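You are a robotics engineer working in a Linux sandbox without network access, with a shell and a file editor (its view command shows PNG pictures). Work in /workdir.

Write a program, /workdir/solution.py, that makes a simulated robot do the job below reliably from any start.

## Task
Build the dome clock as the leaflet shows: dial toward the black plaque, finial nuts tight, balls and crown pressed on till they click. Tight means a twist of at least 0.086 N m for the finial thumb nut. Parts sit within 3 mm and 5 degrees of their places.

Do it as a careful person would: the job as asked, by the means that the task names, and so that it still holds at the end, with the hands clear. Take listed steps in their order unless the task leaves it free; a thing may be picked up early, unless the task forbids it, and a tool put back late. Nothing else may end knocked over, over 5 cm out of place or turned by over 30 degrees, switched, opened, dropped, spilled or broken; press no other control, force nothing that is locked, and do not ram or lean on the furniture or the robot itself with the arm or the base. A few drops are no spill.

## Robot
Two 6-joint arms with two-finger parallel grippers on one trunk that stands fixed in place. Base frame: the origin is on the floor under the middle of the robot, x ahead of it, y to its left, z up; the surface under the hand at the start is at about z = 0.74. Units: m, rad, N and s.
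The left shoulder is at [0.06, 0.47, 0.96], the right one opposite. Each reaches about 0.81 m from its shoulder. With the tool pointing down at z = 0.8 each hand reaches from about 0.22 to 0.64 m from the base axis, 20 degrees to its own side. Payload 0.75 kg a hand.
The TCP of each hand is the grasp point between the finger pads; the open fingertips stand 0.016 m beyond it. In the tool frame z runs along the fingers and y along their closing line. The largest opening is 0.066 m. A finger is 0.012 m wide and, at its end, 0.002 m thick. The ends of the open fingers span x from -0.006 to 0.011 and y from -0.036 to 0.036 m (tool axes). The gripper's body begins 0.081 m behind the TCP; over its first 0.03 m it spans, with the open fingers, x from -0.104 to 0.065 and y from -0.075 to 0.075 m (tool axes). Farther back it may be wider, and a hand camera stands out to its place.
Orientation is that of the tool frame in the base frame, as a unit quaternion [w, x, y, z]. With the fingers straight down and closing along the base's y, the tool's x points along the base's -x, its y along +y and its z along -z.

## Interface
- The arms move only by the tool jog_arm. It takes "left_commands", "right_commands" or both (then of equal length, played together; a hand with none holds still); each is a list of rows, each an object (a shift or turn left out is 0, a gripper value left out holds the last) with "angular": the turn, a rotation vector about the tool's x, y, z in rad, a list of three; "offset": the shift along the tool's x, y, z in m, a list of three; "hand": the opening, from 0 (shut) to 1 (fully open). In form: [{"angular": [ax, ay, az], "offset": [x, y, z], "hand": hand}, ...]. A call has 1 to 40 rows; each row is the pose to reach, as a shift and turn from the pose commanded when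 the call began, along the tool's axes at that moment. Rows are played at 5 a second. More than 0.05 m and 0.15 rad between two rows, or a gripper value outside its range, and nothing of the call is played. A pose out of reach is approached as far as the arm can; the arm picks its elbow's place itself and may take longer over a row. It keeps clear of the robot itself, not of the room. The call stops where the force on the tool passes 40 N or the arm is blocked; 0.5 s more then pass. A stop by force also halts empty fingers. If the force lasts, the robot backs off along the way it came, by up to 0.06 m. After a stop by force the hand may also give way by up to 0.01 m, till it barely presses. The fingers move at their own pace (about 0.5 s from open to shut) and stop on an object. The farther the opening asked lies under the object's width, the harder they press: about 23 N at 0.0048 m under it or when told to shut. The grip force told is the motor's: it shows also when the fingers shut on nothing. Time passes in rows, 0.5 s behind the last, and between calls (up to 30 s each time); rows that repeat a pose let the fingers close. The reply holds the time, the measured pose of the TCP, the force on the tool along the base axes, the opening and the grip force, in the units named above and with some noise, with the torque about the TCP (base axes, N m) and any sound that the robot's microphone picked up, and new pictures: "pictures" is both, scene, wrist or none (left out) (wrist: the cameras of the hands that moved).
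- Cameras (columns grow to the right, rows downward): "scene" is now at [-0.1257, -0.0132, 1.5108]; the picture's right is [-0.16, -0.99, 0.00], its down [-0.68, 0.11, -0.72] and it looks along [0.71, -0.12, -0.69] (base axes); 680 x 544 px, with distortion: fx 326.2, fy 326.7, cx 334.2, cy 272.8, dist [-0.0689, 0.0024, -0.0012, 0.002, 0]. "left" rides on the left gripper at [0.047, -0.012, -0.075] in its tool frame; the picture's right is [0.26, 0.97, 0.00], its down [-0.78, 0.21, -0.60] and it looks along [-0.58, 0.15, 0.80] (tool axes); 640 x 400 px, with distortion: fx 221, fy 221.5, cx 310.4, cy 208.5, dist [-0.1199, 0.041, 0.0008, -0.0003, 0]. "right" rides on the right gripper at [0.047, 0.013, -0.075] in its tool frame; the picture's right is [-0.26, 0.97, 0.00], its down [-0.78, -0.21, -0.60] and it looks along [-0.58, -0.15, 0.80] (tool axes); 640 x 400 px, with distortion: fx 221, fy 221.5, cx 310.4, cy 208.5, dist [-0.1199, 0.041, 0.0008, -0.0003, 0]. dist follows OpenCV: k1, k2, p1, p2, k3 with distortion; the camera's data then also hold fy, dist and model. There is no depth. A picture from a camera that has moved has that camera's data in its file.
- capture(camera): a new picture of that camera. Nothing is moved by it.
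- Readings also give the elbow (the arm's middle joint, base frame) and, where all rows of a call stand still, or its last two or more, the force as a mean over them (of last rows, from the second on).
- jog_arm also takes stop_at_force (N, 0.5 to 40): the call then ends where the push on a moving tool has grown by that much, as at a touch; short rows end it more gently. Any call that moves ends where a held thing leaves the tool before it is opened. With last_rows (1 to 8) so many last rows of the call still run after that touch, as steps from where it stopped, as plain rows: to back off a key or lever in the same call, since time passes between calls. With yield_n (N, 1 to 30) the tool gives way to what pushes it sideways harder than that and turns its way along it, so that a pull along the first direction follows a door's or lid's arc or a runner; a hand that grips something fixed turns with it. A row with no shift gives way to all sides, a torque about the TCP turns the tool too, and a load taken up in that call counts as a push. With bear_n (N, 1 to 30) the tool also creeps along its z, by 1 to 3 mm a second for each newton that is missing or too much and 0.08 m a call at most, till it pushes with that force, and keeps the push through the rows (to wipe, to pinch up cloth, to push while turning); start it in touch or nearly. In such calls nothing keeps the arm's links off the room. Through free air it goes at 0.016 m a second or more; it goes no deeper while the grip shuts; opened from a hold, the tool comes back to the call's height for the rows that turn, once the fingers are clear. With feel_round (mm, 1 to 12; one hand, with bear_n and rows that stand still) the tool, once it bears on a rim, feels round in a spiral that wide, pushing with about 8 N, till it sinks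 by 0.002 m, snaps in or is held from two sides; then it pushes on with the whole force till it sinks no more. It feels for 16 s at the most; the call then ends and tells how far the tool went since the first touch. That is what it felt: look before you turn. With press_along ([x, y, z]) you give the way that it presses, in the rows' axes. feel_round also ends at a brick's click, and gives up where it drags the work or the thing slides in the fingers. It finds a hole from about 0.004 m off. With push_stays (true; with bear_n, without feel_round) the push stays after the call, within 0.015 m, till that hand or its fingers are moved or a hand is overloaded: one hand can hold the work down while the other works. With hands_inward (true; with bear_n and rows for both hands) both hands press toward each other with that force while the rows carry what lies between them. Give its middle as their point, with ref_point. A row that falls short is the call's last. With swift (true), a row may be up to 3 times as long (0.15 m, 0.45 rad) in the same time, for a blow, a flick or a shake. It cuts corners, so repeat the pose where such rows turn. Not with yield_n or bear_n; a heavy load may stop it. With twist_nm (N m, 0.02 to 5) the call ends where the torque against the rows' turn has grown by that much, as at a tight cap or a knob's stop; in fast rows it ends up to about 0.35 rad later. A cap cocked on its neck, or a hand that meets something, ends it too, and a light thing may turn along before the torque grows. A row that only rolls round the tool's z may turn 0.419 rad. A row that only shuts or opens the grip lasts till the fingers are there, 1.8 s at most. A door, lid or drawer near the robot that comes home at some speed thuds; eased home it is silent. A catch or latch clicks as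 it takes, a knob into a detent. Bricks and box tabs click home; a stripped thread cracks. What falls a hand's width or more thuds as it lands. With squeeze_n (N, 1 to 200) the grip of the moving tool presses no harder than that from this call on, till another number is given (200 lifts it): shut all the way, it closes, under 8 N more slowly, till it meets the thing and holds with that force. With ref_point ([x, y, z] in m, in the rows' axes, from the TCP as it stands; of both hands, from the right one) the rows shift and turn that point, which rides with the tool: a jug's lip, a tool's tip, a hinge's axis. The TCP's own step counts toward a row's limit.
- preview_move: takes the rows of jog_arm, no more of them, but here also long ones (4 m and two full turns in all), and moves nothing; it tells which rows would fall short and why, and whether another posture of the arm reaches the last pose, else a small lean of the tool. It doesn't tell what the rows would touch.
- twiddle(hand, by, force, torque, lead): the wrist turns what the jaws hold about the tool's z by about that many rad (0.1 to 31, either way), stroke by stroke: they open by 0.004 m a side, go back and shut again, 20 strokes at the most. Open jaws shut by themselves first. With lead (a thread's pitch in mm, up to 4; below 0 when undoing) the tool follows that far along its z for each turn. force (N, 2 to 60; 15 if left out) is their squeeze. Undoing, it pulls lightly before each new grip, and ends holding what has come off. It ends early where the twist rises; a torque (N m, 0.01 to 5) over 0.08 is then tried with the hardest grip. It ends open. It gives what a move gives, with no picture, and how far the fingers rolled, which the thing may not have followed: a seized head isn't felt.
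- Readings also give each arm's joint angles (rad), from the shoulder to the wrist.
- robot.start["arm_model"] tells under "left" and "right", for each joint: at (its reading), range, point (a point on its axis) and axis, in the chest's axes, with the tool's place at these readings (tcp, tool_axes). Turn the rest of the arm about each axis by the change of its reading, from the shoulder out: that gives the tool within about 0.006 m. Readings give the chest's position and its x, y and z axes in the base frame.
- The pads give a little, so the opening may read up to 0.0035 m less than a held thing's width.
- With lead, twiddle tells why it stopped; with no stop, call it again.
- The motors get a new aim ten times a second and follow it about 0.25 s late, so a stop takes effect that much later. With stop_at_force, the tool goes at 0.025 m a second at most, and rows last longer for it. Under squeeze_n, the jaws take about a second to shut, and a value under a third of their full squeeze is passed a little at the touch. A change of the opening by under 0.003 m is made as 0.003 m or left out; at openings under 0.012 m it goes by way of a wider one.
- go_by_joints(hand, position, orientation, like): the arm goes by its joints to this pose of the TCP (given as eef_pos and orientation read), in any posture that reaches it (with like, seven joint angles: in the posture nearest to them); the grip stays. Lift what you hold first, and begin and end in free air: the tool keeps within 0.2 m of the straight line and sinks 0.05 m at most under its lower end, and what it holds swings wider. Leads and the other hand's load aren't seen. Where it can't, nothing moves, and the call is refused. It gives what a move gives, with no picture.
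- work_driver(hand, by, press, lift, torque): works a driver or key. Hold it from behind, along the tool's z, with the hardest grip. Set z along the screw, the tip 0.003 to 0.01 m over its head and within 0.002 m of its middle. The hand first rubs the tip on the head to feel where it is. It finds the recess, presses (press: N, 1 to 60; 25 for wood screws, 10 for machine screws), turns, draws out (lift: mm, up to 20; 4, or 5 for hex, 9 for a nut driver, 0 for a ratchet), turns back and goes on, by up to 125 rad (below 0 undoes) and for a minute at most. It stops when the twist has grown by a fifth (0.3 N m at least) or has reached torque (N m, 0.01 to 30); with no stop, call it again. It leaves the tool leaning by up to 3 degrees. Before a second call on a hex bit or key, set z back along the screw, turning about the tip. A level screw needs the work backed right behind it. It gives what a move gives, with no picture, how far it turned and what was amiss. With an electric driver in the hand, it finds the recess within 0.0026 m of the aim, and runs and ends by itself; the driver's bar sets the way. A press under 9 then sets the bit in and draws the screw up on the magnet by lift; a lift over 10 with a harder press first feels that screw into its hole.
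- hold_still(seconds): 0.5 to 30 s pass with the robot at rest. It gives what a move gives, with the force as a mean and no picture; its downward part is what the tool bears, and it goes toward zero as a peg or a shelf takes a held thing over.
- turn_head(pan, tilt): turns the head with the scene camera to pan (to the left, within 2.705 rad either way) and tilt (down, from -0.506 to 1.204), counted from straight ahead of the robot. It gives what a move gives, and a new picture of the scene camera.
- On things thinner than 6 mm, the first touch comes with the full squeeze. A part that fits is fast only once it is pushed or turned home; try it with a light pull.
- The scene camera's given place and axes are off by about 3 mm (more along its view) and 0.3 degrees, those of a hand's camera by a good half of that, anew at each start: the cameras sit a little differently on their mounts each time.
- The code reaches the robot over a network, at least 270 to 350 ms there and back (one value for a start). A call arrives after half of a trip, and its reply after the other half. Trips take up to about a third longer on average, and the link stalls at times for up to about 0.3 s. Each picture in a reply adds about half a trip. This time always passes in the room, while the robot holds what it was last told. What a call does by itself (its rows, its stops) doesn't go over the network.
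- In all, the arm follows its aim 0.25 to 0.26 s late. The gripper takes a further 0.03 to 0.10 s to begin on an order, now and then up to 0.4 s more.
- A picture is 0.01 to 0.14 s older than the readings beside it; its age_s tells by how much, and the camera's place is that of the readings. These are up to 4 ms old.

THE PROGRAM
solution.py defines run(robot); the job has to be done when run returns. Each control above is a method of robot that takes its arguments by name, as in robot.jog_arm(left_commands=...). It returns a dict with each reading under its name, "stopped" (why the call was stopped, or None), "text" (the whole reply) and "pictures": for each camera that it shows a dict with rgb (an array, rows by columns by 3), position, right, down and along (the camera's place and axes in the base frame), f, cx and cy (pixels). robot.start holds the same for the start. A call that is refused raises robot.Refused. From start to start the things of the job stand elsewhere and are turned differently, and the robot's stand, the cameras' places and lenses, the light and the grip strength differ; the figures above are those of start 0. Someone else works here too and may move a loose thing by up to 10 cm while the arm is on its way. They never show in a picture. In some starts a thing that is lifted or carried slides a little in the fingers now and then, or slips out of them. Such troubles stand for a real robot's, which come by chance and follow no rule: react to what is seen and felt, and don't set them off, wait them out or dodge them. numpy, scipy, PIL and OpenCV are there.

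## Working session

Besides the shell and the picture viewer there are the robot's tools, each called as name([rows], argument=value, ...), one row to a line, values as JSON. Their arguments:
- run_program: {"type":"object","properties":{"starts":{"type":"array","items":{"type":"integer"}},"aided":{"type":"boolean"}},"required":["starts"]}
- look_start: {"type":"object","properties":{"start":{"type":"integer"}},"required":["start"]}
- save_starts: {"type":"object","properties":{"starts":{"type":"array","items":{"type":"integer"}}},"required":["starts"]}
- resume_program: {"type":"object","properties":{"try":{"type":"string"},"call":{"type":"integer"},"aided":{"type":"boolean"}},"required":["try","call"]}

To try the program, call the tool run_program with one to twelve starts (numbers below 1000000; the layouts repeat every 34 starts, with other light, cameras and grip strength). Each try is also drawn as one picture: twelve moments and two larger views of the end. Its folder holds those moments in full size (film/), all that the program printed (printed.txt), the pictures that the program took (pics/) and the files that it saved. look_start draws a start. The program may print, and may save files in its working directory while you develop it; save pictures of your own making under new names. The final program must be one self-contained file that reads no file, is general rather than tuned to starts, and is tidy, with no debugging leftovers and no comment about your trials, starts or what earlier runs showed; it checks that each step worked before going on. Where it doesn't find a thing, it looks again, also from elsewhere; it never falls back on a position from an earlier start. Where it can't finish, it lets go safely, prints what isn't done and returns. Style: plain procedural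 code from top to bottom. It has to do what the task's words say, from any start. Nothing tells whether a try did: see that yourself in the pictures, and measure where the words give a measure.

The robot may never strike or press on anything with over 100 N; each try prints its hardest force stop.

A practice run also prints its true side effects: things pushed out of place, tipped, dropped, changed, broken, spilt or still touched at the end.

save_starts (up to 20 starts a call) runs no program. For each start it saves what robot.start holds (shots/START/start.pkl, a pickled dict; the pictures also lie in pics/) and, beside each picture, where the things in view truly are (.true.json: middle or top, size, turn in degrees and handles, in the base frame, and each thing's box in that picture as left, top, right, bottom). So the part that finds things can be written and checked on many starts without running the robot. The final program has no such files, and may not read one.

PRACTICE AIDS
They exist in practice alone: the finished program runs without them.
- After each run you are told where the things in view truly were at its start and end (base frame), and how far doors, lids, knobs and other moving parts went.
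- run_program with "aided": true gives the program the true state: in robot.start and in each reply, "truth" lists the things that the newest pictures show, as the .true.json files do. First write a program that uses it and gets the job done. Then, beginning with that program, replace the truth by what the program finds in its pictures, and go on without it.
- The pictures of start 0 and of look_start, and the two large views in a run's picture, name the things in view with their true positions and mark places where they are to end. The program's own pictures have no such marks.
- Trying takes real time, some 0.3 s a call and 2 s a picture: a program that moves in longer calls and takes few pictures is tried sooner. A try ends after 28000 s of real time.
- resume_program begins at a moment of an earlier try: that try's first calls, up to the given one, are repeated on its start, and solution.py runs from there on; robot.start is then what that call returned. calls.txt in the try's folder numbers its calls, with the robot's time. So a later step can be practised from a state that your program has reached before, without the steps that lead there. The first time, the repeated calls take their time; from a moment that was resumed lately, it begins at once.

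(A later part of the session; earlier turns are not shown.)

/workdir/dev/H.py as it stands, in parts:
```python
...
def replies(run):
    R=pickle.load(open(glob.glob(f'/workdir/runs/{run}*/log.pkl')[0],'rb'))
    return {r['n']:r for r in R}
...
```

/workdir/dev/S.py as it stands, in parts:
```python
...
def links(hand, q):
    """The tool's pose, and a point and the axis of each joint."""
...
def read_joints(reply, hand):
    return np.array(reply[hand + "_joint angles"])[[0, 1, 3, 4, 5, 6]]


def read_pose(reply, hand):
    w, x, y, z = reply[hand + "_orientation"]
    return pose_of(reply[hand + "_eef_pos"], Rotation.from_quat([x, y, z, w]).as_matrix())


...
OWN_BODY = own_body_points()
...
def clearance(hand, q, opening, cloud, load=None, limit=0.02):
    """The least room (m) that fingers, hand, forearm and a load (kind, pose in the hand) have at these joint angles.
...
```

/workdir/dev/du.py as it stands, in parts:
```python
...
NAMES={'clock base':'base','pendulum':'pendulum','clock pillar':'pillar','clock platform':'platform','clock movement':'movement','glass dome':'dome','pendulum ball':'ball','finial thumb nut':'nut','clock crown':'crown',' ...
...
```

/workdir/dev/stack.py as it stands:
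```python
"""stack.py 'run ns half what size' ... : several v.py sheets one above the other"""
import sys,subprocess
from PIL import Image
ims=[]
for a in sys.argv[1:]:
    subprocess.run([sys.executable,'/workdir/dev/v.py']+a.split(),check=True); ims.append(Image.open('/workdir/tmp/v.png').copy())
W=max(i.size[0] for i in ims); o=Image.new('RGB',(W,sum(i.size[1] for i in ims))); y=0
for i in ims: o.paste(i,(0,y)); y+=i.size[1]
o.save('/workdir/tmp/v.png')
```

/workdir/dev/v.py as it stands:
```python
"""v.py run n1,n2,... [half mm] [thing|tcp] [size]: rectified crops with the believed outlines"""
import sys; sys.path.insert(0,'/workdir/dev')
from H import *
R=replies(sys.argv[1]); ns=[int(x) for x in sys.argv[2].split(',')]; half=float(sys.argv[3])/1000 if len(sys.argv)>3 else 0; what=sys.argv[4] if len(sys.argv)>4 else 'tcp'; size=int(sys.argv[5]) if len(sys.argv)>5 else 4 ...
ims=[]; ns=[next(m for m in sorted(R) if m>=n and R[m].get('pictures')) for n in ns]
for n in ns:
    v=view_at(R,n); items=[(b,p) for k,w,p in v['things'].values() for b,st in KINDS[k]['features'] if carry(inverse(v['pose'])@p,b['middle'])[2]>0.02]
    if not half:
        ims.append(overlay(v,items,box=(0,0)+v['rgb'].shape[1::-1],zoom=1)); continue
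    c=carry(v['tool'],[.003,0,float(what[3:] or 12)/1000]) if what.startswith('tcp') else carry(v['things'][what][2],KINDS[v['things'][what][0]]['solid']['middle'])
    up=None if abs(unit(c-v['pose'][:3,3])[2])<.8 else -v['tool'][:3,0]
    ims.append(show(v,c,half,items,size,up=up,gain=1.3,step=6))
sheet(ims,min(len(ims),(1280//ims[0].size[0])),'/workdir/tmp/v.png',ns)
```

run_program(starts=[242,263,210,211,212,213,214,215,216,217,218,219], aided=true)

```text
start 242: the program ran to its end; ended at 1015 s after 508 calls; force stops 0; side effects: none; picture: runs/036_start242/film.png
truly, at the start (base frame, m): clock base middle [0.391, -0.087, 0.796], turned 161.0 degrees; pendulum middle [0.564, -0.042, 0.772], turned -177.0 degrees; clock pillar middle [0.459, 0.255, 0.783], turned -72.0 degrees; clock pillar middle [0.476, 0.202, 0.783], turned -72.0 degrees; clock platform middle [0.525, 0.24, 0.766], turned -72.0 degrees; clock movement middle [0.659, -0.195, 0.776], turned -153.0 degrees; glass dome middle [0.55, -0.393, 0.851], turned -161.0 degrees; pendulum ball middle [0.314, 0.285, 0.749], turned 170.0 degrees; pendulum ball middle [0.567, 0.042, 0.75], turned -104.0 degrees; pendulum ball middle [0.326, 0.155, 0.749], turned 122.0 degrees; pendulum ball middle [0.277, 0.087, 0.749], turned -60.0 degrees; finial thumb nut middle [0.34, -0.393, 0.748], turned -88.0 degrees; finial thumb nut middle [0.249, -0.034, 0.748], turned -10.0 degrees; clock crown middle [0.26, -0.361, 0.748], turned 144.0 degrees; crown block middle [0.31, -0.29, 0.749], turned -90.0 degrees; clock parts board middle [0.485, 0.174, 0.751], turned -72.0 degrees
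truly, at the end (base frame, m): clock base middle [0.391, -0.087, 0.796], turned 161.0 degrees; pendulum middle [0.564, -0.042, 0.772], turned -177.0 degrees; clock pillar middle [0.459, 0.255, 0.783], turned -72.0 degrees; clock pillar middle [0.476, 0.202, 0.783], turned -72.0 degrees; clock platform middle [0.525, 0.24, 0.766], turned -72.0 degrees; clock movement middle [0.659, -0.195, 0.776], turned -153.0 degrees; glass dome middle [0.55, -0.393, 0.851], turned -161.0 degrees; pendulum ball middle [0.314, 0.285, 0.749], turned 170.0 degrees; pendulum ball middle [0.567, 0.042, 0.75], turned -104.0 degrees; pendulum ball middle [0.329, 0.148, 0.751], turned -156.0 degrees; pendulum ball middle [0.277, 0.087, 0.749], turned -60.0 degrees; finial thumb nut middle [0.34, -0.393, 0.748], turned -88.0 degrees; finial thumb nut middle [0.249, -0.034, 0.748], turned -10.0 degrees; clock crown middle [0.26, -0.361, 0.748], turned 144.0 degrees; clock parts board middle [0.485, 0.174, 0.751], turned -72.0 degrees; crown block middle [0.31, -0.29, 0.749], turned -90.0 degrees
calls 508 sim 1015 real 907

start 263: the program ran to its end; ended at 881 s after 437 calls; force stops 0; side effects: none; picture: runs/036_start263/film.png
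truly, at the start (base frame, m): clock base middle [0.491, -0.057, 0.796], turned -153.0 degrees; pendulum middle [0.277, 0.326, 0.772], turned -94.0 degrees; clock pillar middle [0.44, 0.328, 0.783], turned -62.0 degrees; clock pillar middle [0.466, 0.279, 0.783], turned -62.0 degrees; clock platform middle [0.507, 0.325, 0.766], turned -62.0 degrees; clock movement middle [0.325, -0.186, 0.776], turned 44.0 degrees; glass dome middle [0.555, -0.46, 0.851], turned 149.0 degrees; pendulum ball middle [0.351, -0.011, 0.749], turned 78.0 degrees; pendulum ball middle [0.546, 0.099, 0.75], turned 0.0 degrees; pendulum ball middle [0.316, 0.215, 0.749], turned -165.0 degrees; pendulum ball middle [0.354, 0.074, 0.749], turned -54.0 degrees; finial thumb nut middle [0.281, 0.033, 0.748], turned 113.0 degrees; finial thumb nut middle [0.645, -0.24, 0.748], turned 44.0 degrees; clock crown middle [0.276, -0.396, 0.748], turned -72.0 degrees; clock parts board middle [0.479, 0.253, 0.751], turned -62.0 degrees; crown block middle [0.31, -0.34, 0.749], turned -90.0 degrees
truly, at the end (base frame, m): clock base middle [0.491, -0.057, 0.796], turned -153.0 degrees; pendulum middle [0.277, 0.326, 0.772], turned -94.0 degrees; clock pillar middle [0.44, 0.328, 0.783], turned -62.0 degrees; clock pillar middle [0.466, 0.279, 0.783], turned -62.0 degrees; clock platform middle [0.507, 0.325, 0.766], turned -62.0 degrees; clock movement middle [0.325, -0.186, 0.776], turned 44.0 degrees; glass dome middle [0.555, -0.46, 0.851], turned 149.0 degrees; pendulum ball middle [0.257, -0.052, 0.749], turned -112.0 degrees; pendulum ball middle [0.546, 0.099, 0.75], turned 0.0 degrees; pendulum ball middle [0.316, 0.215, 0.749], turned -165.0 degrees; pendulum ball middle [0.354, 0.074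, 0.749], turned -54.0 degrees; finial thumb nut middle [0.281, 0.033, 0.748], turned 113.0 degrees; clock crown middle [0.276, -0.396, 0.748], turned -72.0 degrees; crown block middle [0.31, -0.34, 0.749], turned -90.0 degrees; clock parts board middle [0.479, 0.253, 0.751], turned -62.0 degrees
Traceback (most recent call last):
  File "/workdir/dev/H.py", line 85, in run
    try: f(robot)
         ~^^^^^^^
  File "solution.py", line 29, in run
    if int(os.getcwd().split('start')[-1])%34 in (4,25): balls()
                                                         ~~~~~^^
  File "solution.py", line 25, in balls
    S.take(b,best); S.set_down(b,best)
                    ~~~~~~~~~~^^^^^^^^
  File "/workdir/dev/H.py", line 50, in g
    out=f(*a,**k)
  File "/workdir/dev/S.py", line 1922, in set_down
    raise RuntimeError("the %s didn't stay where it was set down" % thing["kind"])
RuntimeError: the ball didn't stay where it was set down

calls 437 sim 881 real 812

start 210: the program ran to its end; ended at 1862 s after 1098 calls; force stops 0; side effects: none; picture: runs/036_start210/film.png
truly, at the start (base frame, m): clock base middle [0.493, -0.025, 0.796], turned 178.0 degrees; pendulum middle [0.601, 0.134, 0.772], turned -113.0 degrees; clock pillar middle [0.45, 0.3, 0.783], turned -96.0 degrees; clock pillar middle [0.444, 0.244, 0.783], turned -96.0 degrees; clock platform middle [0.504, 0.259, 0.766], turned -96.0 degrees; clock movement middle [0.412, -0.157, 0.776], turned -179.0 degrees; glass dome middle [0.504, -0.293, 0.851], turned -135.0 degrees; pendulum ball middle [0.62, 0.316, 0.749], turned -47.0 degrees; pendulum ball middle [0.626, 0.207, 0.749], turned 126.0 degrees; pendulum ball middle [0.428, 0.391, 0.749], turned -52.0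 degrees; pendulum ball middle [0.387, 0.178, 0.757], turned -29.0 degrees; finial thumb nut middle [0.301, -0.089, 0.748], turned -99.0 degrees; finial thumb nut middle [0.372, 0.052, 0.748], turned -128.0 degrees; clock crown middle [0.342, -0.151, 0.748], turned 178.0 degrees; crown block middle [0.36, -0.29, 0.749], turned -90.0 degrees; clock parts board middle [0.441, 0.215, 0.751], turned -96.0 degrees
truly, at the end (base frame, m): clock base middle [0.345, 0.031, 0.796], turned -133.0 degrees; pendulum middle [0.345, 0.03, 0.8], turned -133.0 degrees; clock pillar middle [0.312, -0.004, 0.803], turned -142.0 degrees; clock pillar middle [0.378, 0.067, 0.803], turned -127.0 degrees; clock platform middle [0.345, 0.031, 0.844], turned -133.0 degrees; clock movement middle [0.343, 0.033, 0.878], turned -134.0 degrees; glass dome middle [0.345, 0.031, 0.871], turned -104.0 degrees; pendulum ball middle [0.346, 0.005, 0.796], turned -142.0 degrees; pendulum ball middle [0.37, 0.031, 0.796], turned 171.0 degrees; pendulum ball middle [0.344, 0.055, 0.796], turned -49.0 degrees; pendulum ball middle [0.32, 0.029, 0.796], turned -178.0 degrees; finial thumb nut middle [0.379, 0.067, 0.856], turned -142.0 degrees; finial thumb nut middle [0.312, -0.005, 0.856], turned 71.0 degrees; clock crown middle [0.345, 0.032, 0.922], turned -84.0 degrees; crown block middle [0.36, -0.29, 0.749], turned -90.0 degrees
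calls 1094 sim 1862 real 1601

start 211: the program ran to its end; ended at 2169 s after 1289 calls; force stops 0; side effects: clock platform is still touched; picture: runs/036_start211/film.png
truly, at the start (base frame, m): clock base middle [0.513, -0.002, 0.796], turned -175.0 degrees; pendulum middle [0.365, 0.142, 0.772], turned -180.0 degrees; clock pillar middle [0.5, 0.485, 0.783], turned -90.0 degrees; clock pillar middle [0.5, 0.429, 0.783], turned -90.0 degrees; clock platform middle [0.558, 0.45, 0.766], turned -90.0 degrees; clock movement middle [0.376, -0.062, 0.776], turned -128.0 degrees; glass dome middle [0.48, -0.242, 0.851], turned -15.0 degrees; pendulum ball middle [0.487, 0.286, 0.757], turned 178.0 degrees; pendulum ball middle [0.312, 0.229, 0.749], turned 60.0 degrees; pendulum ball middle [0.254, 0.403, 0.749], turned 140.0 degrees; pendulum ball middle [0.258, 0.354, 0.749], turned 4.0 degrees; finial thumb nut middle [0.44, 0.243, 0.748], turned 100.0 degrees; finial thumb nut middle [0.284, -0.077, 0.748], turned -22.0 degrees; clock crown middle [0.389, 0.055, 0.748], turned -30.0 degrees; clock parts board middle [0.501, 0.4, 0.751], turned -90.0 degrees; crown block middle [0.31, -0.19, 0.749], turned -90.0 degrees
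truly, at the end (base frame, m): clock base middle [0.301, 0.011, 0.796], turned -125.0 degrees; pendulum middle [0.302, 0.011, 0.8], turned 141.0 degrees; clock pillar middle [0.274, -0.029, 0.803], turned -158.0 degrees; clock pillar middle [0.33, 0.051, 0.803], turned -144.0 degrees; clock platform middle [0.305, 0.014, 0.885], turned -130.0 degrees; clock movement middle [0.517, 0.178, 0.776], turned -120.0 degrees; glass dome middle [0.48, -0.242, 0.851], turned -15.0 degrees; pendulum ball middle [0.326, 0.013, 0.796], turned 92.0 degrees; pendulum ball middle [0.277, 0.008, 0.796], turned -73.0 degrees; pendulum ball middle [0.304, -0.014, 0.796], turned 112.0 degrees; pendulum ball middle [0.299, 0.036, 0.796], turned -140.0 degrees; finial thumb nut middle [0.44, 0.243, 0.748], turned 100.0 degrees; finial thumb nut middle [0.301, -0.124, 0.748], turned -33.0 degrees; clock crown middle [0.31, 0.116, 0.749], turned -89.0 degrees; crown block middle [0.31, -0.19, 0.749], turned -90.0 degrees
!! 80 At placing the base: the crown is not where it was.
!! 464 At turning the pendulum true: the pendulum is not where it was.
!! 723 At the platform: the platform doesn't go on.
!! 867 At the platform: the platform doesn't go on.
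!! 1006 At the platform: the platform doesn't go on.
!! 1146 At the platform: the platform doesn't go on.
!! 1289 At the platform: the platform doesn't go on.
FAILED at the platform
calls 1289 sim 2168 real 1851

start 212: the program ran to its end; ended at 383 s after 187 calls; force stops 0; side effects: none; picture: runs/036_start212/film.png
truly, at the start (base frame, m): clock base middle [0.497, 0.106, 0.796], turned -41.0 degrees; pendulum middle [0.556, 0.366, 0.772], turned -99.0 degrees; clock pillar middle [0.4, 0.5, 0.783], turned -90.0 degrees; clock pillar middle [0.4, 0.444, 0.783], turned -90.0 degrees; clock platform middle [0.458, 0.465, 0.766], turned -90.0 degrees; clock movement middle [0.287, 0.031, 0.776], turned 37.0 degrees; glass dome middle [0.465, -0.253, 0.851], turned -159.0 degrees; pendulum ball middle [0.43, 0.27, 0.749], turned 83.0 degrees; pendulum ball middle [0.531, 0.264, 0.749], turned -111.0 degrees; pendulum ball middle [0.297, 0.191, 0.749], turned -143.0 degrees; pendulum ball middle [0.266, 0.491, 0.749], turned 123.0 degrees; finial thumb nut middle [0.466, -0.092, 0.748], turned -163.0 degrees; finial thumb nut middle [0.225, -0.088, 0.748], turned -72.0 degrees; clock crown middle [0.328, -0.219, 0.748], turned -122.0 degrees; crown block middle [0.31, -0.14, 0.749], turned -90.0 degrees; clock parts board middle [0.4, 0.415, 0.751], turned -90.0 degrees
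truly, at the end (base frame, m): clock base middle [0.497, 0.106, 0.796], turned -41.0 degrees; pendulum middle [0.556, 0.366, 0.772], turned -99.0 degrees; clock pillar middle [0.4, 0.5, 0.783], turned -90.0 degrees; clock pillar middle [0.4, 0.444, 0.783], turned -90.0 degrees; clock platform middle [0.458, 0.465, 0.766], turned -90.0 degrees; clock movement middle [0.367, 0.22, 0.776], turned 60.0 degrees; glass dome middle [0.465, -0.253, 0.851], turned -159.0 degrees; pendulum ball middle [0.43, 0.27, 0.749], turned 83.0 degrees; pendulum ball middle [0.531, 0.264, 0.749], turned -111.0 degrees; pendulum ball middle [0.297, 0.191, 0.749], turned -143.0 degrees; pendulum ball middle [0.266, 0.491, 0.749], turned 123.0 degrees; finial thumb nut middle [0.466, -0.092, 0.748], turned -163.0 degrees; finial thumb nut middle [0.225, -0.088, 0.748], turned -72.0 degrees; clock crown middle [0.328, -0.219, 0.748], turned -122.0 degrees; crown block middle [0.31, -0.14, 0.749], turned -90.0 degrees; clock parts board middle [0.4, 0.415, 0.751], turned -90.0 degrees
!! 96 At placing the base: the fingers didn't shut on the nut.
!! 117 At placing the base: the fingers didn't shut on the nut.
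!! 138 At placing the base: the fingers didn't shut on the nut.
!! 159 At placing the base: the fingers didn't shut on the nut.
!! 187 At placing the base: the fingers didn't shut on the nut.
FAILED at placing the base
calls 187 sim 382 real 396

start 213: the program ran to its end; ended at 2022 s after 1143 calls; force stops 0; side effects: none; picture: runs/036_start213/film.png
truly, at the start (base frame, m): clock base middle [0.466, 0.134, 0.796], turned -179.0 degrees; pendulum middle [0.538, 0.451, 0.772], turned 167.0 degrees; clock pillar middle [0.376, 0.452, 0.783], turned -85.0 degrees; clock pillar middle [0.38, 0.396, 0.783], turned -85.0 degrees; clock platform middle [0.436, 0.422, 0.766], turned -85.0 degrees; clock movement middle [0.323, 0.165, 0.776], turned 159.0 degrees; glass dome middle [0.559, -0.256, 0.851], turned -41.0 degrees; pendulum ball middle [0.293, 0.585, 0.749], turned 88.0 degrees; pendulum ball middle [0.428, 0.262, 0.757], turned 30.0 degrees; pendulum ball middle [0.521, 0.283, 0.749], turned 105.0 degrees; pendulum ball middle [0.258, 0.426, 0.749], turned -52.0 degrees; finial thumb nut middle [0.37, -0.201, 0.748], turned -57.0 degrees; finial thumb nut middle [0.321, -0.066, 0.748], turned -166.0 degrees; clock crown middle [0.323, -0.305, 0.748], turned -165.0 degrees; crown block middle [0.31, -0.19, 0.749], turned -90.0 degrees; clock parts board middle [0.383, 0.368, 0.751], turned -85.0 degrees
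truly, at the end (base frame, m): clock base middle [0.299, -0.033, 0.796], turned 153.0 degrees; pendulum middle [0.299, -0.034, 0.8], turned 62.0 degrees; clock pillar middle [0.342, -0.056, 0.803], turned -172.0 degrees; clock pillar middle [0.255, -0.011, 0.803], turned -173.0 degrees; clock platform middle [0.298, -0.033, 0.844], turned -28.0 degrees; clock movement middle [0.299, -0.032, 0.878], turned 152.0 degrees; glass dome middle [0.559, -0.256, 0.851], turned -41.0 degrees; pendulum ball middle [0.275, -0.041, 0.796], turned -150.0 degrees; pendulum ball middle [0.291, -0.01, 0.796], turned 180.0 degrees; pendulum ball middle [0.306, -0.058, 0.796], turned 16.0 degrees; pendulum ball middle [0.323, -0.026, 0.796], turned 68.0 degrees; finial thumb nut middle [0.255, -0.011, 0.856], turned -83.0 degrees; finial thumb nut middle [0.342, -0.056, 0.856], turned -117.0 degrees; clock crown middle [0.298, -0.034, 0.922], turned 142.0 degrees; clock parts board middle [0.382, 0.368, 0.751], turned -85.0 degrees; leaflet middle [0.73, 0.151, 0.873], turned -75.0 degrees
!! 921 At the dome: the dome is not where it was.
!! 978 At the dome: the dome is not to be found.
!! 1032 At the dome: the dome is not to be found.
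!! 1086 At the dome: the dome is not to be found.
!! 1140 At the dome: the dome is not to be found.
FAILED at the dome
calls 1140 sim 2021 real 1695

start 214: the program ran to its end; ended at 1019 s after 600 calls; force stops 0; side effects: none; picture: runs/036_start214/film.png
truly, at the start (base frame, m): clock base middle [0.466, 0.121, 0.796], turned -174.0 degrees; pendulum middle [0.31, 0.044, 0.772], turned 148.0 degrees; clock pillar middle [0.468, 0.51, 0.783], turned -90.0 degrees; clock pillar middle [0.468, 0.454, 0.783], turned -90.0 degrees; clock platform middle [0.526, 0.475, 0.766], turned -90.0 degrees; clock movement middle [0.504, -0.103, 0.776], turned 87.0 degrees; glass dome middle [0.658, -0.142, 0.851], turned 164.0 degrees; pendulum ball middle [0.492, 0.273, 0.749], turned 164.0 degrees; pendulum ball middle [0.625, 0.221, 0.749], turned -9.0 degrees; pendulum ball middle [0.32, 0.368, 0.749], turned -58.0 degrees; pendulum ball middle [0.454, 0.604, 0.749], turned 139.0 degrees; finial thumb nut middle [0.306, 0.17, 0.748], turned -18.0 degrees; finial thumb nut middle [0.285, -0.164, 0.748], turned 103.0 degrees; clock crown middle [0.523, 0.003, 0.748], turned 0.0 degrees; clock parts board middle [0.469, 0.425, 0.751], turned -90.0 degrees; crown block middle [0.36, -0.14, 0.749], turned -90.0 degrees
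truly, at the end (base frame, m): clock base middle [0.336, 0.01, 0.796], turned -128.0 degrees; pendulum middle [0.337, 0.01, 0.8], turned 21.0 degrees; clock pillar middle [0.468, 0.51, 0.783], turned -90.0 degrees; clock pillar middle [0.468, 0.454, 0.783], turned -90.0 degrees; clock platform middle [0.526, 0.475, 0.766], turned -90.0 degrees; clock movement middle [0.504, -0.103, 0.776], turned 87.0 degrees; glass dome middle [0.658, -0.142, 0.851], turned 164.0 degrees; pendulum ball middle [0.33, 0.038, 0.777], turned 16.0 degrees; pendulum ball middle [0.625, 0.221, 0.749], turned -9.0 degrees; pendulum ball middle [0.32, 0.368, 0.749], turned -58.0 degrees; pendulum ball middle [0.454, 0.604, 0.749], turned 139.0 degrees; finial thumb nut middle [0.306, 0.17, 0.748], turned -18.0 degrees; finial thumb nut middle [0.285, -0.164, 0.748], turned 103.0 degrees; clock crown middle [0.523, 0.003, 0.748], turned 0.0 degrees; crown block middle [0.36, -0.14, 0.749], turned -90.0 degrees
!! 322 At the balls: the ball doesn't go on.
!! 508 At the balls: the pendulum doesn't show on the base as it should.
!! 542 At the balls: the pendulum doesn't show on the base as it should.
!! 571 At the balls: the pendulum doesn't show on the base as it should.
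!! 600 At the balls: the pendulum doesn't show on the base as it should.
FAILED at the balls
calls 600 sim 1019 real 1043

start 215: the program ran to its end; ended at 1707 s after 1007 calls; force stops 0; side effects: none; picture: runs/036_start215/film.png
truly, at the start (base frame, m): clock base middle [0.46, 0.152, 0.796], turned 0.0 degrees; pendulum middle [0.339, 0.369, 0.772], turned 79.0 degrees; clock pillar middle [0.45, 0.45, 0.783], turned -90.0 degrees; clock pillar middle [0.45, 0.394, 0.783], turned -90.0 degrees; clock platform middle [0.508, 0.415, 0.766], turned -90.0 degrees; clock movement middle [0.444, -0.038, 0.776], turned 27.0 degrees; glass dome middle [0.629, -0.23, 0.851], turned -106.0 degrees; pendulum ball middle [0.585, 0.351, 0.749], turned 103.0 degrees; pendulum ball middle [0.47, 0.275, 0.757], turned 117.0 degrees; pendulum ball middle [0.289, 0.27, 0.749], turned 5.0 degrees; pendulum ball middle [0.345, 0.219, 0.749], turned -101.0 degrees; finial thumb nut middle [0.379, -0.035, 0.748], turned -105.0 degrees; finial thumb nut middle [0.296, 0.075, 0.748], turned 179.0 degrees; clock crown middle [0.523, 0.0, 0.748], turned -58.0 degrees; crown block middle [0.36, -0.19, 0.749], turned -90.0 degrees; clock parts board middle [0.45, 0.365, 0.751], turned -90.0 degrees
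truly, at the end (base frame, m): clock base middle [0.315, 0.027, 0.796], turned 50.0 degrees; pendulum middle [0.315, 0.028, 0.8], turned 50.0 degrees; clock pillar middle [0.283, -0.011, 0.803], turned -160.0 degrees; clock pillar middle [0.346, 0.065, 0.803], turned -144.0 degrees; clock platform middle [0.315, 0.028, 0.844], turned -130.0 degrees; clock movement middle [0.317, 0.027, 0.878], turned 50.0 degrees; glass dome middle [0.315, 0.027, 0.871], turned -71.0 degrees; pendulum ball middle [0.317, 0.003, 0.796], turned 4.0 degrees; pendulum ball middle [0.312, 0.053, 0.796], turned 170.0 degrees; pendulum ball middle [0.34, 0.03, 0.796], turned 172.0 degrees; pendulum ball middle [0.29, 0.025, 0.796], turned 140.0 degrees; finial thumb nut middle [0.283, -0.01, 0.856], turned -39.0 degrees; finial thumb nut middle [0.346, 0.065, 0.856], turned -140.0 degrees; clock crown middle [0.315, 0.029, 0.922], turned -172.0 degrees
!! 645 At the nuts: the fingers have lost the nut.
calls 1003 sim 1707 real 1532

start 216: the program ran to its end; ended at 2147 s after 1283 calls; force stops 0; side effects: clock dome is still touched; picture: runs/036_start216/film.png
truly, at the start (base frame, m): clock base middle [0.392, 0.031, 0.796], turned 172.0 degrees; pendulum middle [0.521, 0.209, 0.772], turned 101.0 degrees; clock pillar middle [0.387, 0.372, 0.783], turned -98.0 degrees; clock pillar middle [0.38, 0.317, 0.783], turned -98.0 degrees; clock platform middle [0.44, 0.33, 0.766], turned -98.0 degrees; clock movement middle [0.478, -0.171, 0.776], turned 145.0 degrees; glass dome middle [0.633, -0.269, 0.851], turned -78.0 degrees; pendulum ball middle [0.43, 0.474, 0.749], turned 40.0 degrees; pendulum ball middle [0.258, 0.04, 0.749], turned -6.0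 degrees; pendulum ball middle [0.346, 0.463, 0.749], turned 121.0 degrees; pendulum ball middle [0.566, 0.276, 0.749], turned -46.0 degrees; finial thumb nut middle [0.537, -0.074, 0.748], turned 97.0 degrees; finial thumb nut middle [0.493, -0.102, 0.748], turned 136.0 degrees; clock crown middle [0.237, -0.023, 0.748], turned 57.0 degrees; crown block middle [0.31, -0.24, 0.749], turned -90.0 degrees; clock parts board middle [0.376, 0.288, 0.751], turned -98.0 degrees
truly, at the end (base frame, m): clock base middle [0.357, 0.0, 0.796], turned 89.0 degrees; pendulum middle [0.356, 0.0, 0.8], turned 90.0 degrees; clock pillar middle [0.355, -0.048, 0.803], turned 81.0 degrees; clock pillar middle [0.356, 0.049, 0.803], turned -143.0 degrees; clock platform middle [0.355, 0.001, 0.844], turned 89.0 degrees; clock movement middle [0.357, 0.001, 0.878], turned 89.0 degrees; glass dome middle [0.348, -0.008, 1.09], turned -38.0 degrees; pendulum ball middle [0.374, 0.017, 0.796], turned -112.0 degrees; pendulum ball middle [0.338, 0.018, 0.796], turned -8.0 degrees; pendulum ball middle [0.338, -0.018, 0.796], turned 149.0 degrees; pendulum ball middle [0.373, -0.018, 0.796], turned -105.0 degrees; finial thumb nut middle [0.355, -0.049, 0.856], turned -150.0 degrees; finial thumb nut middle [0.356, 0.049, 0.856], turned -86.0 degrees; clock crown middle [0.355, 0.001, 0.922], turned -78.0 degrees; clock parts board middle [0.377, 0.288, 0.751], turned -98.0 degrees
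!! 1271 At the dome: the dome doesn't go on.
!! 1274 At the dome: the right arm has no clear way.
!! 1277 At the dome: the right arm has no clear way.
!! 1279 At the dome: a straight move leaves the reach of the right arm.
!! 1280 At the dome: a straight move leaves the reach of the right arm.
FAILED at the dome
calls 1280 sim 2147 real 1937

start 217: the program ran to its end; ended at 933 s after 457 calls; force stops 0; side effects: none; picture: runs/036_start217/film.png
truly, at the start (base frame, m): clock base middle [0.538, 0.094, 0.796], turned 11.0 degrees; pendulum middle [0.317, 0.307, 0.772], turned -85.0 degrees; clock pillar middle [0.493, 0.433, 0.783], turned -96.0 degrees; clock pillar middle [0.487, 0.377, 0.783], turned -96.0 degrees; clock platform middle [0.547, 0.392, 0.766], turned -96.0 degrees; clock movement middle [0.415, -0.105, 0.776], turned 2.0 degrees; glass dome middle [0.525, -0.245, 0.851], turned -90.0 degrees; pendulum ball middle [0.617, 0.507, 0.749], turned 21.0 degrees; pendulum ball middle [0.326, 0.434, 0.749], turned -152.0 degrees; pendulum ball middle [0.395, 0.554, 0.749], turned -66.0 degrees; pendulum ball middle [0.381, -0.009, 0.749], turned 152.0 degrees; finial thumb nut middle [0.439, -0.346, 0.748], turned 112.0 degrees; finial thumb nut middle [0.319, -0.017, 0.748], turned 147.0 degrees; clock crown middle [0.621, -0.248, 0.748], turned -147.0 degrees; crown block middle [0.36, -0.19, 0.749], turned -90.0 degrees; clock parts board middle [0.484, 0.348, 0.751], turned -96.0 degrees
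truly, at the end (base frame, m): clock base middle [0.343, 0.01, 0.796], turned 63.0 degrees; pendulum middle [0.342, 0.01, 0.8], turned 159.0 degrees; clock pillar middle [0.493, 0.433, 0.783], turned -96.0 degrees; clock pillar middle [0.487, 0.377, 0.783], turned -96.0 degrees; clock platform middle [0.547, 0.392, 0.766], turned -96.0 degrees; clock movement middle [0.415, -0.105, 0.776], turned 2.0 degrees; glass dome middle [0.525, -0.245, 0.851], turned -90.0 degrees; pendulum ball middle [0.617, 0.507, 0.749], turned 21.0 degrees; pendulum ball middle [0.365, 0.02, 0.796], turned 64.0 degrees; pendulum ball middle [0.395, 0.554, 0.749], turned -66.0 degrees; pendulum ball middle [0.319, 0.0, 0.796], turned -112.0 degrees; finial thumb nut middle [0.439, -0.346, 0.748], turned 112.0 degrees; finial thumb nut middle [0.275, -0.131, 0.748], turned -30.0 degrees; clock crown middle [0.621, -0.248, 0.748], turned -147.0 degrees
!! 449 At the balls: no hand can bring the ball to its place.
!! 454 At the balls: no hand can bring the ball to its place.
!! 455 At the balls: no hand can bring the ball to its place.
!! 456 At the balls: no hand can bring the ball to its place.
!! 457 At the balls: no hand can bring the ball to its place.
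FAILED at the balls
calls 457 sim 933 real 921

start 218: the program ran to its end; ended at 1310 s after 784 calls; force stops 0; side effects: none; picture: runs/036_start218/film.png
truly, at the start (base frame, m): clock base middle [0.519, -0.002, 0.796], turned -98.0 degrees; pendulum middle [0.464, 0.189, 0.78], turned 106.0 degrees; clock pillar middle [0.501, 0.384, 0.783], turned -81.0 degrees; clock pillar middle [0.51, 0.329, 0.783], turned -81.0 degrees; clock platform middle [0.564, 0.359, 0.766], turned -81.0 degrees; clock movement middle [0.288, -0.213, 0.776], turned -113.0 degrees; glass dome middle [0.539, -0.272, 0.851], turned -100.0 degrees; pendulum ball middle [0.362, 0.233, 0.749], turned 134.0 degrees; pendulum ball middle [0.31, 0.068, 0.749], turned -167.0 degrees; pendulum ball middle [0.259, 0.286, 0.749], turned -96.0 degrees; pendulum ball middle [0.313, 0.248, 0.749], turned 94.0 degrees; finial thumb nut middle [0.342, -0.118, 0.748], turned -149.0 degrees; finial thumb nut middle [0.364, -0.032, 0.748], turned -165.0 degrees; clock crown middle [0.291, -0.37, 0.748], turned -56.0 degrees; crown block middle [0.31, -0.29, 0.749], turned -90.0 degrees; clock parts board middle [0.514, 0.3, 0.751], turned -81.0 degrees
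truly, at the end (base frame, m): clock base middle [0.297, 0.004, 0.796], turned -93.0 degrees; pendulum middle [0.298, 0.004, 0.8], turned 87.0 degrees; clock pillar middle [0.295, -0.045, 0.803], turned -117.0 degrees; clock pillar middle [0.3, 0.052, 0.803], turned -114.0 degrees; clock platform middle [0.297, 0.003, 0.844], turned -93.0 degrees; clock movement middle [0.288, -0.213, 0.776], turned -113.0 degrees; glass dome middle [0.539, -0.272, 0.851], turned -100.0 degrees; pendulum ball middle [0.314, -0.015, 0.796], turned 157.0 degrees; pendulum ball middle [0.281, 0.022, 0.796], turned -2.0 degrees; pendulum ball middle [0.316, 0.02, 0.796], turned 39.0 degrees; pendulum ball middle [0.279, -0.013, 0.796], turned -70.0 degrees; finial thumb nut middle [-0.056, -0.179, 0.054], turned 98.0 degrees; finial thumb nut middle [0.408, -0.156, 0.748], turned 114.0 degrees; clock crown middle [0.291, -0.37, 0.748], turned -56.0 degrees; crown block middle [0.31, -0.29, 0.749], turned -90.0 degrees; clock parts board middle [0.513, 0.301, 0.751], turned -81.0 degrees
!! 700 At the nuts: the fingers have lost the nut.
!! 729 At the nuts: the fingers didn't shut on the nut.
!! 747 At the nuts: the fingers didn't shut on the nut.
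!! 765 At the nuts: the fingers didn't shut on the nut.
!! 783 At the nuts: the fingers didn't shut on the nut.
FAILED at the nuts
calls 783 sim 1310 real 1180

start 219: the program ran to its end; ended at 361 s after 185 calls; force stops 0; side effects: none; picture: runs/036_start219/film.png
truly, at the start (base frame, m): clock base middle [0.499, -0.03, 0.796], turned -91.0 degrees; pendulum middle [0.298, 0.448, 0.772], turned -157.0 degrees; clock pillar middle [0.454, 0.421, 0.783], turned -74.0 degrees; clock pillar middle [0.47, 0.367, 0.783], turned -74.0 degrees; clock platform middle [0.52, 0.403, 0.766], turned -74.0 degrees; clock movement middle [0.373, 0.112, 0.776], turned 43.0 degrees; glass dome middle [0.429, -0.221, 0.851], turned 1.0 degrees; pendulum ball middle [0.419, 0.274, 0.757], turned -45.0 degrees; pendulum ball middle [0.307, 0.178, 0.749], turned 121.0 degrees; pendulum ball middle [0.285, 0.253, 0.749], turned 40.0 degrees; pendulum ball middle [0.464, 0.284, 0.757], turned -174.0 degrees; finial thumb nut middle [0.247, 0.11, 0.748], turned -52.0 degrees; finial thumb nut middle [0.518, 0.097, 0.748], turned -106.0 degrees; clock crown middle [0.442, -0.345, 0.748], turned -127.0 degrees; crown block middle [0.31, -0.24, 0.749], turned -90.0 degrees; clock parts board middle [0.478, 0.339, 0.751], turned -74.0 degrees
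truly, at the end (base frame, m): clock base middle [0.3, -0.011, 0.796], turned -91.0 degrees; pendulum middle [0.319, 0.497, 0.768], turned -166.0 degrees; clock pillar middle [0.454, 0.421, 0.783], turned -74.0 degrees; clock pillar middle [0.47, 0.367, 0.783], turned -74.0 degrees; clock platform middle [0.52, 0.403, 0.766], turned -74.0 degrees; clock movement middle [0.373, 0.112, 0.776], turned 43.0 degrees; glass dome middle [0.429, -0.221, 0.851], turned 1.0 degrees; pendulum ball middle [0.419, 0.274, 0.757], turned -45.0 degrees; pendulum ball middle [0.307, 0.178, 0.749], turned 121.0 degrees; pendulum ball middle [0.285, 0.253, 0.749], turned 40.0 degrees; pendulum ball middle [0.464, 0.284, 0.757], turned -174.0 degrees; finial thumb nut middle [0.252, 0.126, 0.748], turned -120.0 degrees; finial thumb nut middle [0.518, 0.097, 0.748], turned -106.0 degrees; clock crown middle [0.442, -0.345, 0.748], turned -127.0 degrees; clock parts board middle [0.478, 0.339, 0.751], turned -74.0 degrees; crown block middle [0.31, -0.24, 0.749], turned -90.0 degrees
!! 125 At the pendulum: the pendulum is not where it was.
!! 147 At the pendulum: the fingers didn't shut on the pendulum.
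!! 161 At the pendulum: the pendulum is not where it was.
!! 173 At the pendulum: the pendulum is not where it was.
!! 185 At the pendulum: the pendulum is not where it was.
FAILED at the pendulum
calls 185 sim 361 real 402
```

```bash
cd /workdir; cat dev/lg.py; python dev/lg.py 036_start212 84 98 | cut -c1-220; python dev/lg.py 036_start219 118 150 | cut -c1-200
```

```text
"""lg.py run [from] [to] [T] [s]: compact log (s: steps only)"""
import sys,re,glob
a=int(sys.argv[2]) if len(sys.argv)>2 else 0; b=int(sys.argv[3]) if len(sys.argv)>3 else 99999; n=0; out=[]; steps='s' in sys.argv[4:]
for l in open(glob.glob(f'/workdir/runs/{sys.argv[1]}*/log.txt')[0]):
    m=re.match(r' *(\d+) +[\d./]+ (\w+) ',l)
    if m: n=int(m.group(1))
    if not a<=n<=b: continue
    if steps and (m and not re.search(r"\['|stop",l) or l.startswith(('< notice','< lower','< align','< measure_held True','> bring','> preview','> leave'))): continue
    l=re.sub(r", 'press_along': \[[^]]*\]","",l.rstrip()); l=re.sub(r' T\[[^]]*\]','',l) if 'T' not in sys.argv[4:] else l; l=l.replace("{'pictures': 'wrist'}",'pic').replace('jog_ar','j'); l=re.sub(r' +',' ',l)
    l=re.sub(r' [\d.]+/\d+ ',' ',l); l=re.sub(r' g[\d.]+','',l) if 'g' not in sys.argv[4:] else l
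    if l.startswith('<') and out and not steps: out[-1]+=' '+l
    else: out.append((f'{n} ' if steps and not m else '')+l)
print('\n'.join(x[:(700 if 'CHECKP' in x and 'c' in sys.argv[4:] else 30 if 'CHECKP' in x else 300)] for x in out))
 84 go_by_0 R [ 183.7 -455.7 1128.9] F[0.3, 0.9, 2.8] w65.9
 85 go_by_0 R [233.5 -86.3 891.6] F[-1.0, -2.0, 0.5] w65.9
 86 go_by_0 R [227.1 -94.2 834.7] F[-1.2, -1.3, 1.5] w65.9
 87 j1 R [227.5 -94.2 834.3] F[-1.7, -2.3, 1.5] w65.9 pic < notice block crown nut2 < notice nut2 < refit True [221.7 -74.6 747.8]y150.1t90.0
 88 j2 R [227.7 -94.7 834.6] F[-1.3, -1.0, 0.5] w28.1
 89 j4 R [226.9 -92.9 789. ] F[-1.2, -1.4, 1.7] w28.1
 90 j1 R [226.9 -92.8 789. ] F[-1.2, -1.9, 2.2] w28.1 pic < notice nut2 < notice nut2 < refit True [221.7 -74.7 747.8]y-75.2t90.0
 91 j2 R [227.1 -92.5 789.1] F[-1.0, -1.7, 1.4] w28.1 ["right hand out of reach, approached as far as the arm can: row 1 (row 1: the arm would meet the robot's body; short by 0.017 m and 0.0 rad)"]
 92 j3 R [227.1 -92.4 789.1] F[-1.7, -1.0, 1.8] w28.1 ["right hand out of reach, approached as far as the arm can: row 1 (row 1: the arm would meet the robot's body; short by 0.005 m and 0.0 rad)"]
 93 j3 R [227.2 -92.4 789.2] F[-1.1, -1.7, 2.0] w28.1 ["right hand out of reach, approached as far as the arm can: row 1 (row 1: the arm would meet the robot's body; short by 0.003 m and 0.0 rad)"]
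 94 j2 R [227.3 -92.3 789.2] F[-1.1, -1.3, 2.0] w28.1 ["right hand out of reach, approached as far as the arm can: row 1 (row 1: the arm would meet the robot's body; short by 0.006 m and 0.0 rad)"] < lower True miss [ 0.
 95 j2 R [227.9 -91.7 789.3] F[0.1, -1.1, 1.0] w0.0
 96 j2 R [228.3 -91.9 789. ] F[-1.7, -2.0, 1.5] w28.1
!! 96 At placing the base: the fingers didn't shut on the nut.
> stand_back
 97 j2 R [224.5 -91.9 816.4] F[0.7, 1.6, -2.4] w28.1
 98 j2 R [223.5 -91.5 817.1] F[1.2, 1.9, -1.1] w37.1
 118 j1 L [231. -10.6 866.3] F[0.0, 2.2, 1.8] w65.8 pic < notice board base movement block pillar1 pillar2 pendulum crown nut1 nut2 ball1 ball2 ball4 < front_evidence -1.40 < check_front base:l [298.7
CHECKPOINT 1 118 | base:l [298
## the pendulum
> seat_part pendulum base [4] 0.0115 0.1000
> preview <l c0.2 lean15 lean15>
 119 go_by_0 L [300.7 -11.9 901.1] F[-0.1, -2.0, -2.0] w65.8
 120 j1 L [300.8 -12.2 901.6] F[0.7, -1.0, -1.8] w65.8 pic < notice base movement block dome nut2
> take pendulum <l c0.2 lean15 lean15>
 121 go_by_0 L [298. 452.4 882.7] F[1.5, -1.6, -0.2] w65.8
 122 j1 L [297.1 453.1 882. ] F[3.0, -0.3, 0.4] w65.8 pic < notice board platform pillar1 pillar2 pendulum
 123 j2 L [297.1 453.5 882.2] F[1.1, 0.7, -0.2] w23.8
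 124 j4 L [296.4 453.9 837.3] F[-1.4, -0.5, 1.3] w23.8
 125 j1 L [296.1 453.9 837. ] F[-0.3, -2.0, 1.1] w23.8 pic < notice board platform pillar1 pillar2
!! 125 At the pendulum: the pendulum is not where it was.
> stand_back
 126 j2 L [295.7 454.2 836.8] F[-1.7, 0.8, -0.1] w23.8
 127 j2 L [295.7 453.6 836.8] F[-1.5, 0.0, -0.6] w32.8
 128 j4 L [296.7 452.6 848.9] F[-0.1, -0.2, -2.5] w32.8
 129 j5 L [295.6 454.1 896.2] F[0.3, 0.7, -2.3] w32.8
> take_stock
 130 go_by_0 L [ 208.4 459.4 1112.6] F[0.3, -0.4, -2.1] w32.8
 131 turn_h0 {'pan': 0.0, 'tilt': 0.85} < notice board base platform movement block pillar1 pillar2 dome crown nut1 nut2 ball1 ball2 ball3 ball4 < notice board base platform movement block pillar1 pil
> search [1] < notice pendulum < find pendulum:l [319.4 500.5 740. ]y31.9t0.0
 132 j2 L [ 208.1 459.3 1113.7] F[0.4, 0.8, -1.0] w65.8
 133 go_by_0 L [302.9 500.7 860.3] F[0.5, -0.7, 1.7] w65.8
 134 j1 L [302.8 500.7 860.1] F[0.4, -1.8, 2.0] w65.8 pic < notice board platform pillar1 < notice pendulum < notice < find pendulum:l [323.9 500.8 740. ]y17.9t0.0
> seat_part pendulum base [4] 0.0115 0.1000
> preview <l c0.2 lean15 lean15>
 135 go_by_0 L [298. -11.9 900.6] F[-1.8, 4.0, -0.7] w65.8
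 136 j1 L [298.2 -12.2 900.8] F[-1.5, 4.2, 0.2] w65.8 pic < notice base movement dome crown nut2
> take pendulum <l c0.2 lean15 lean15>
 137 go_by_0 L [325.3 503.5 882.4] F[2.6, -0.3, -0.9] w65.8
 138 j1 L [325. 503.6 882.2] F[3.1, -0.2, 0.5] w65.8 pic < notice platform pillar1 < notice pendulum < refit True [324.2 499.7 739.9]y21.6t0.0
 139 j2 L [324.5 503.8 882.4] F[1.8, 0.1, -0.7] w23.8
 140 j4 L [325.1 502. 837.9] F[-0.2, 1.0, 1.6] w23.8
 141 j1 L [324.9 502. 837.6] F[-0.6, -0.3, 1.2] w23.8 pic < notice < notice < refit False [324.2 499.7 739.9]y21.6t0.0
 142 j2 L [326. 502.3 820.1] F[-0.4, -0.8, 1.8] w23.8
 143 j3 L [325. 502.7 813. ] F[0.2, -0.9, 1.6] w23.8
 144 j3 L [324.3 503.2 807.9] F[0.5, -0.8, 3.0] w23.8
 145 j2 L [325.2 502.9 802. ] F[1.1, -0.2, 2.0] w23.8 < lower True miss [ 0.2 -0.1 0.5]
 146 j2 L [325.2 503.1 801.9] F[0.3, 0.9, 2.0] w0.0
 147 j2 L [325.2 503. 801.5] F[-0.8, -1.0, 1.6] w23.9
!! 147 At the pendulum: the fingers didn't shut on the pendulum.
> stand_back
 148 j2 L [326.7 502.9 801.6] F[0.3, -0.2, 1.4] w23.9
 149 j2 L [326.8 502.9 801.6] F[-0.1, 0.5, 1.8] w33.0
 150 j4 L [326.6 502.8 812.7] F[-0.4, 0.0, -2.7] w33.0
```

```bash
cd /workdir; cat > dev/tr.py <<'E'
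"""tr.py run kind [from] [to]: the true poses of a kind whenever they change"""
import sys; sys.path.insert(0,'/workdir/dev')
from H import *
R=replies(sys.argv[1]); a=int(sys.argv[3]) if len(sys.argv)>3 else 0; b=int(sys.argv[4]) if len(sys.argv)>4 else 99999; seen=[]
for n in sorted(R):
    for t in R[n].get('truth') or []:
        if NAMES.get(t['name'])==sys.argv[2] and R[n].get('pictures'):
            key=(tuple(t['centre']),t['tilt'],t['yaw'])
            if key not in seen:
                seen.append(key)
                if a<=n<=b: print(n,t['centre'],'tilt',t['tilt'],'yaw',t['yaw'])
E
python dev/tr.py 036_start219 pendulum; python dev/stack.py "036_start219 122,125" "036_start219 134,138" && echo ok
```

```text
0 [0.298, 0.448, 0.772] tilt 0 yaw -157.0
125 [0.319, 0.497, 0.768] tilt 35 yaw -166.0
ok
```

View /workdir/tmp/v.png

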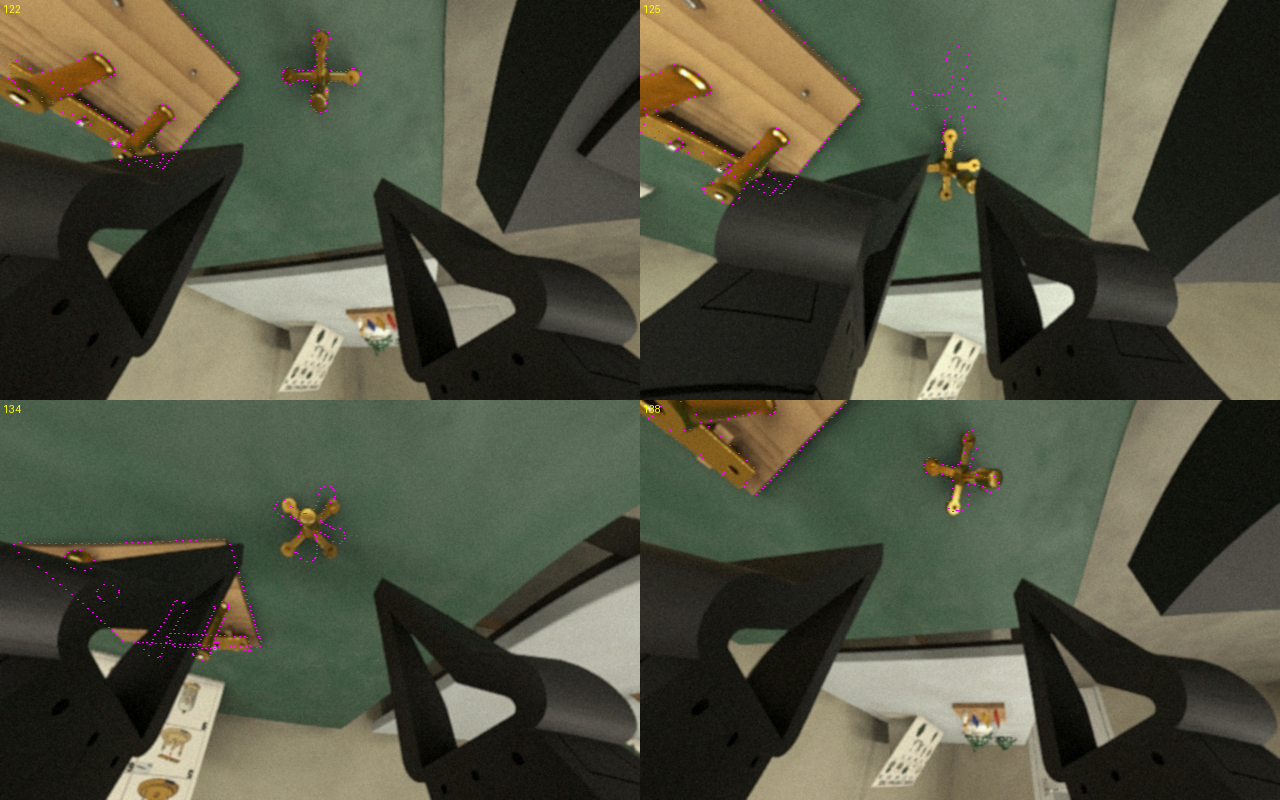

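```bash
cd /workdir; grep -l "would meet\|out of reach" runs/0[2-9]*/log.txt; grep -h "out of reach" runs/03*/log.txt | sed 's/.*\[["'"'"']//' | sed 's/[0-9.]\+/N/g' | sort | uniq -c | sort -rn | head; python - <<'E'
import sys; sys.path.insert(0,'/workdir/dev')
from H import *
R=replies('036_start212')
for n in (89,91,94):
    r=R[n]; q=read_joints(r,'right'); p=read_pose(r,'right'); print(q,p[:3,3]*1e3,'x',p[:3,0],'z',p[:3,2],'wrist',links('right',q)[1][3]*1e3, clearance('right',q,.028,OWN_BODY.T.copy(),limit=.05))
E
```

```text
runs/032_start200/log.txt
runs/032_start202/log.txt
runs/036_start212/log.txt
runs/036_start213/log.txt
runs/036_start215/log.txt
runs/036_start217/log.txt
     20 right hand out of reach, approached as far as the arm can: row N (row N: the arm would meet the robot's body; short by N m and N rad)"]
      5 right hand out of reach, approached as far as the arm can: row N (row N: the arm is stretched; short by N m and N rad)']
      1 left hand out of reach, approached as far as the arm can: row N (row N: the arm would meet the robot's body; short by N m and N rad)"]
[ 0.9   0.45  2.19 -1.7  -0.57 -2.32] [224.4 -90.6 788.3] x [-0.28  0.72  0.64] z [-0.2   0.61 -0.77] wrist [ 264.93 -211.22  942.05] 0.005831798135344292
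[ 0.9   0.45  2.19 -1.7  -0.57 -2.32] [224.6 -90.2 788.4] x [-0.28  0.72  0.64] z [-0.2   0.61 -0.77] wrist [ 264.92 -211.24  941.72] 0.005637425043573412
[ 0.9   0.45  2.18 -1.7  -0.57 -2.32] [224.8 -90.  788.5] x [-0.28  0.72  0.64] z [-0.2   0.61 -0.77] wrist [ 265.25 -210.83  942.01] 0.0058962123846284815
```

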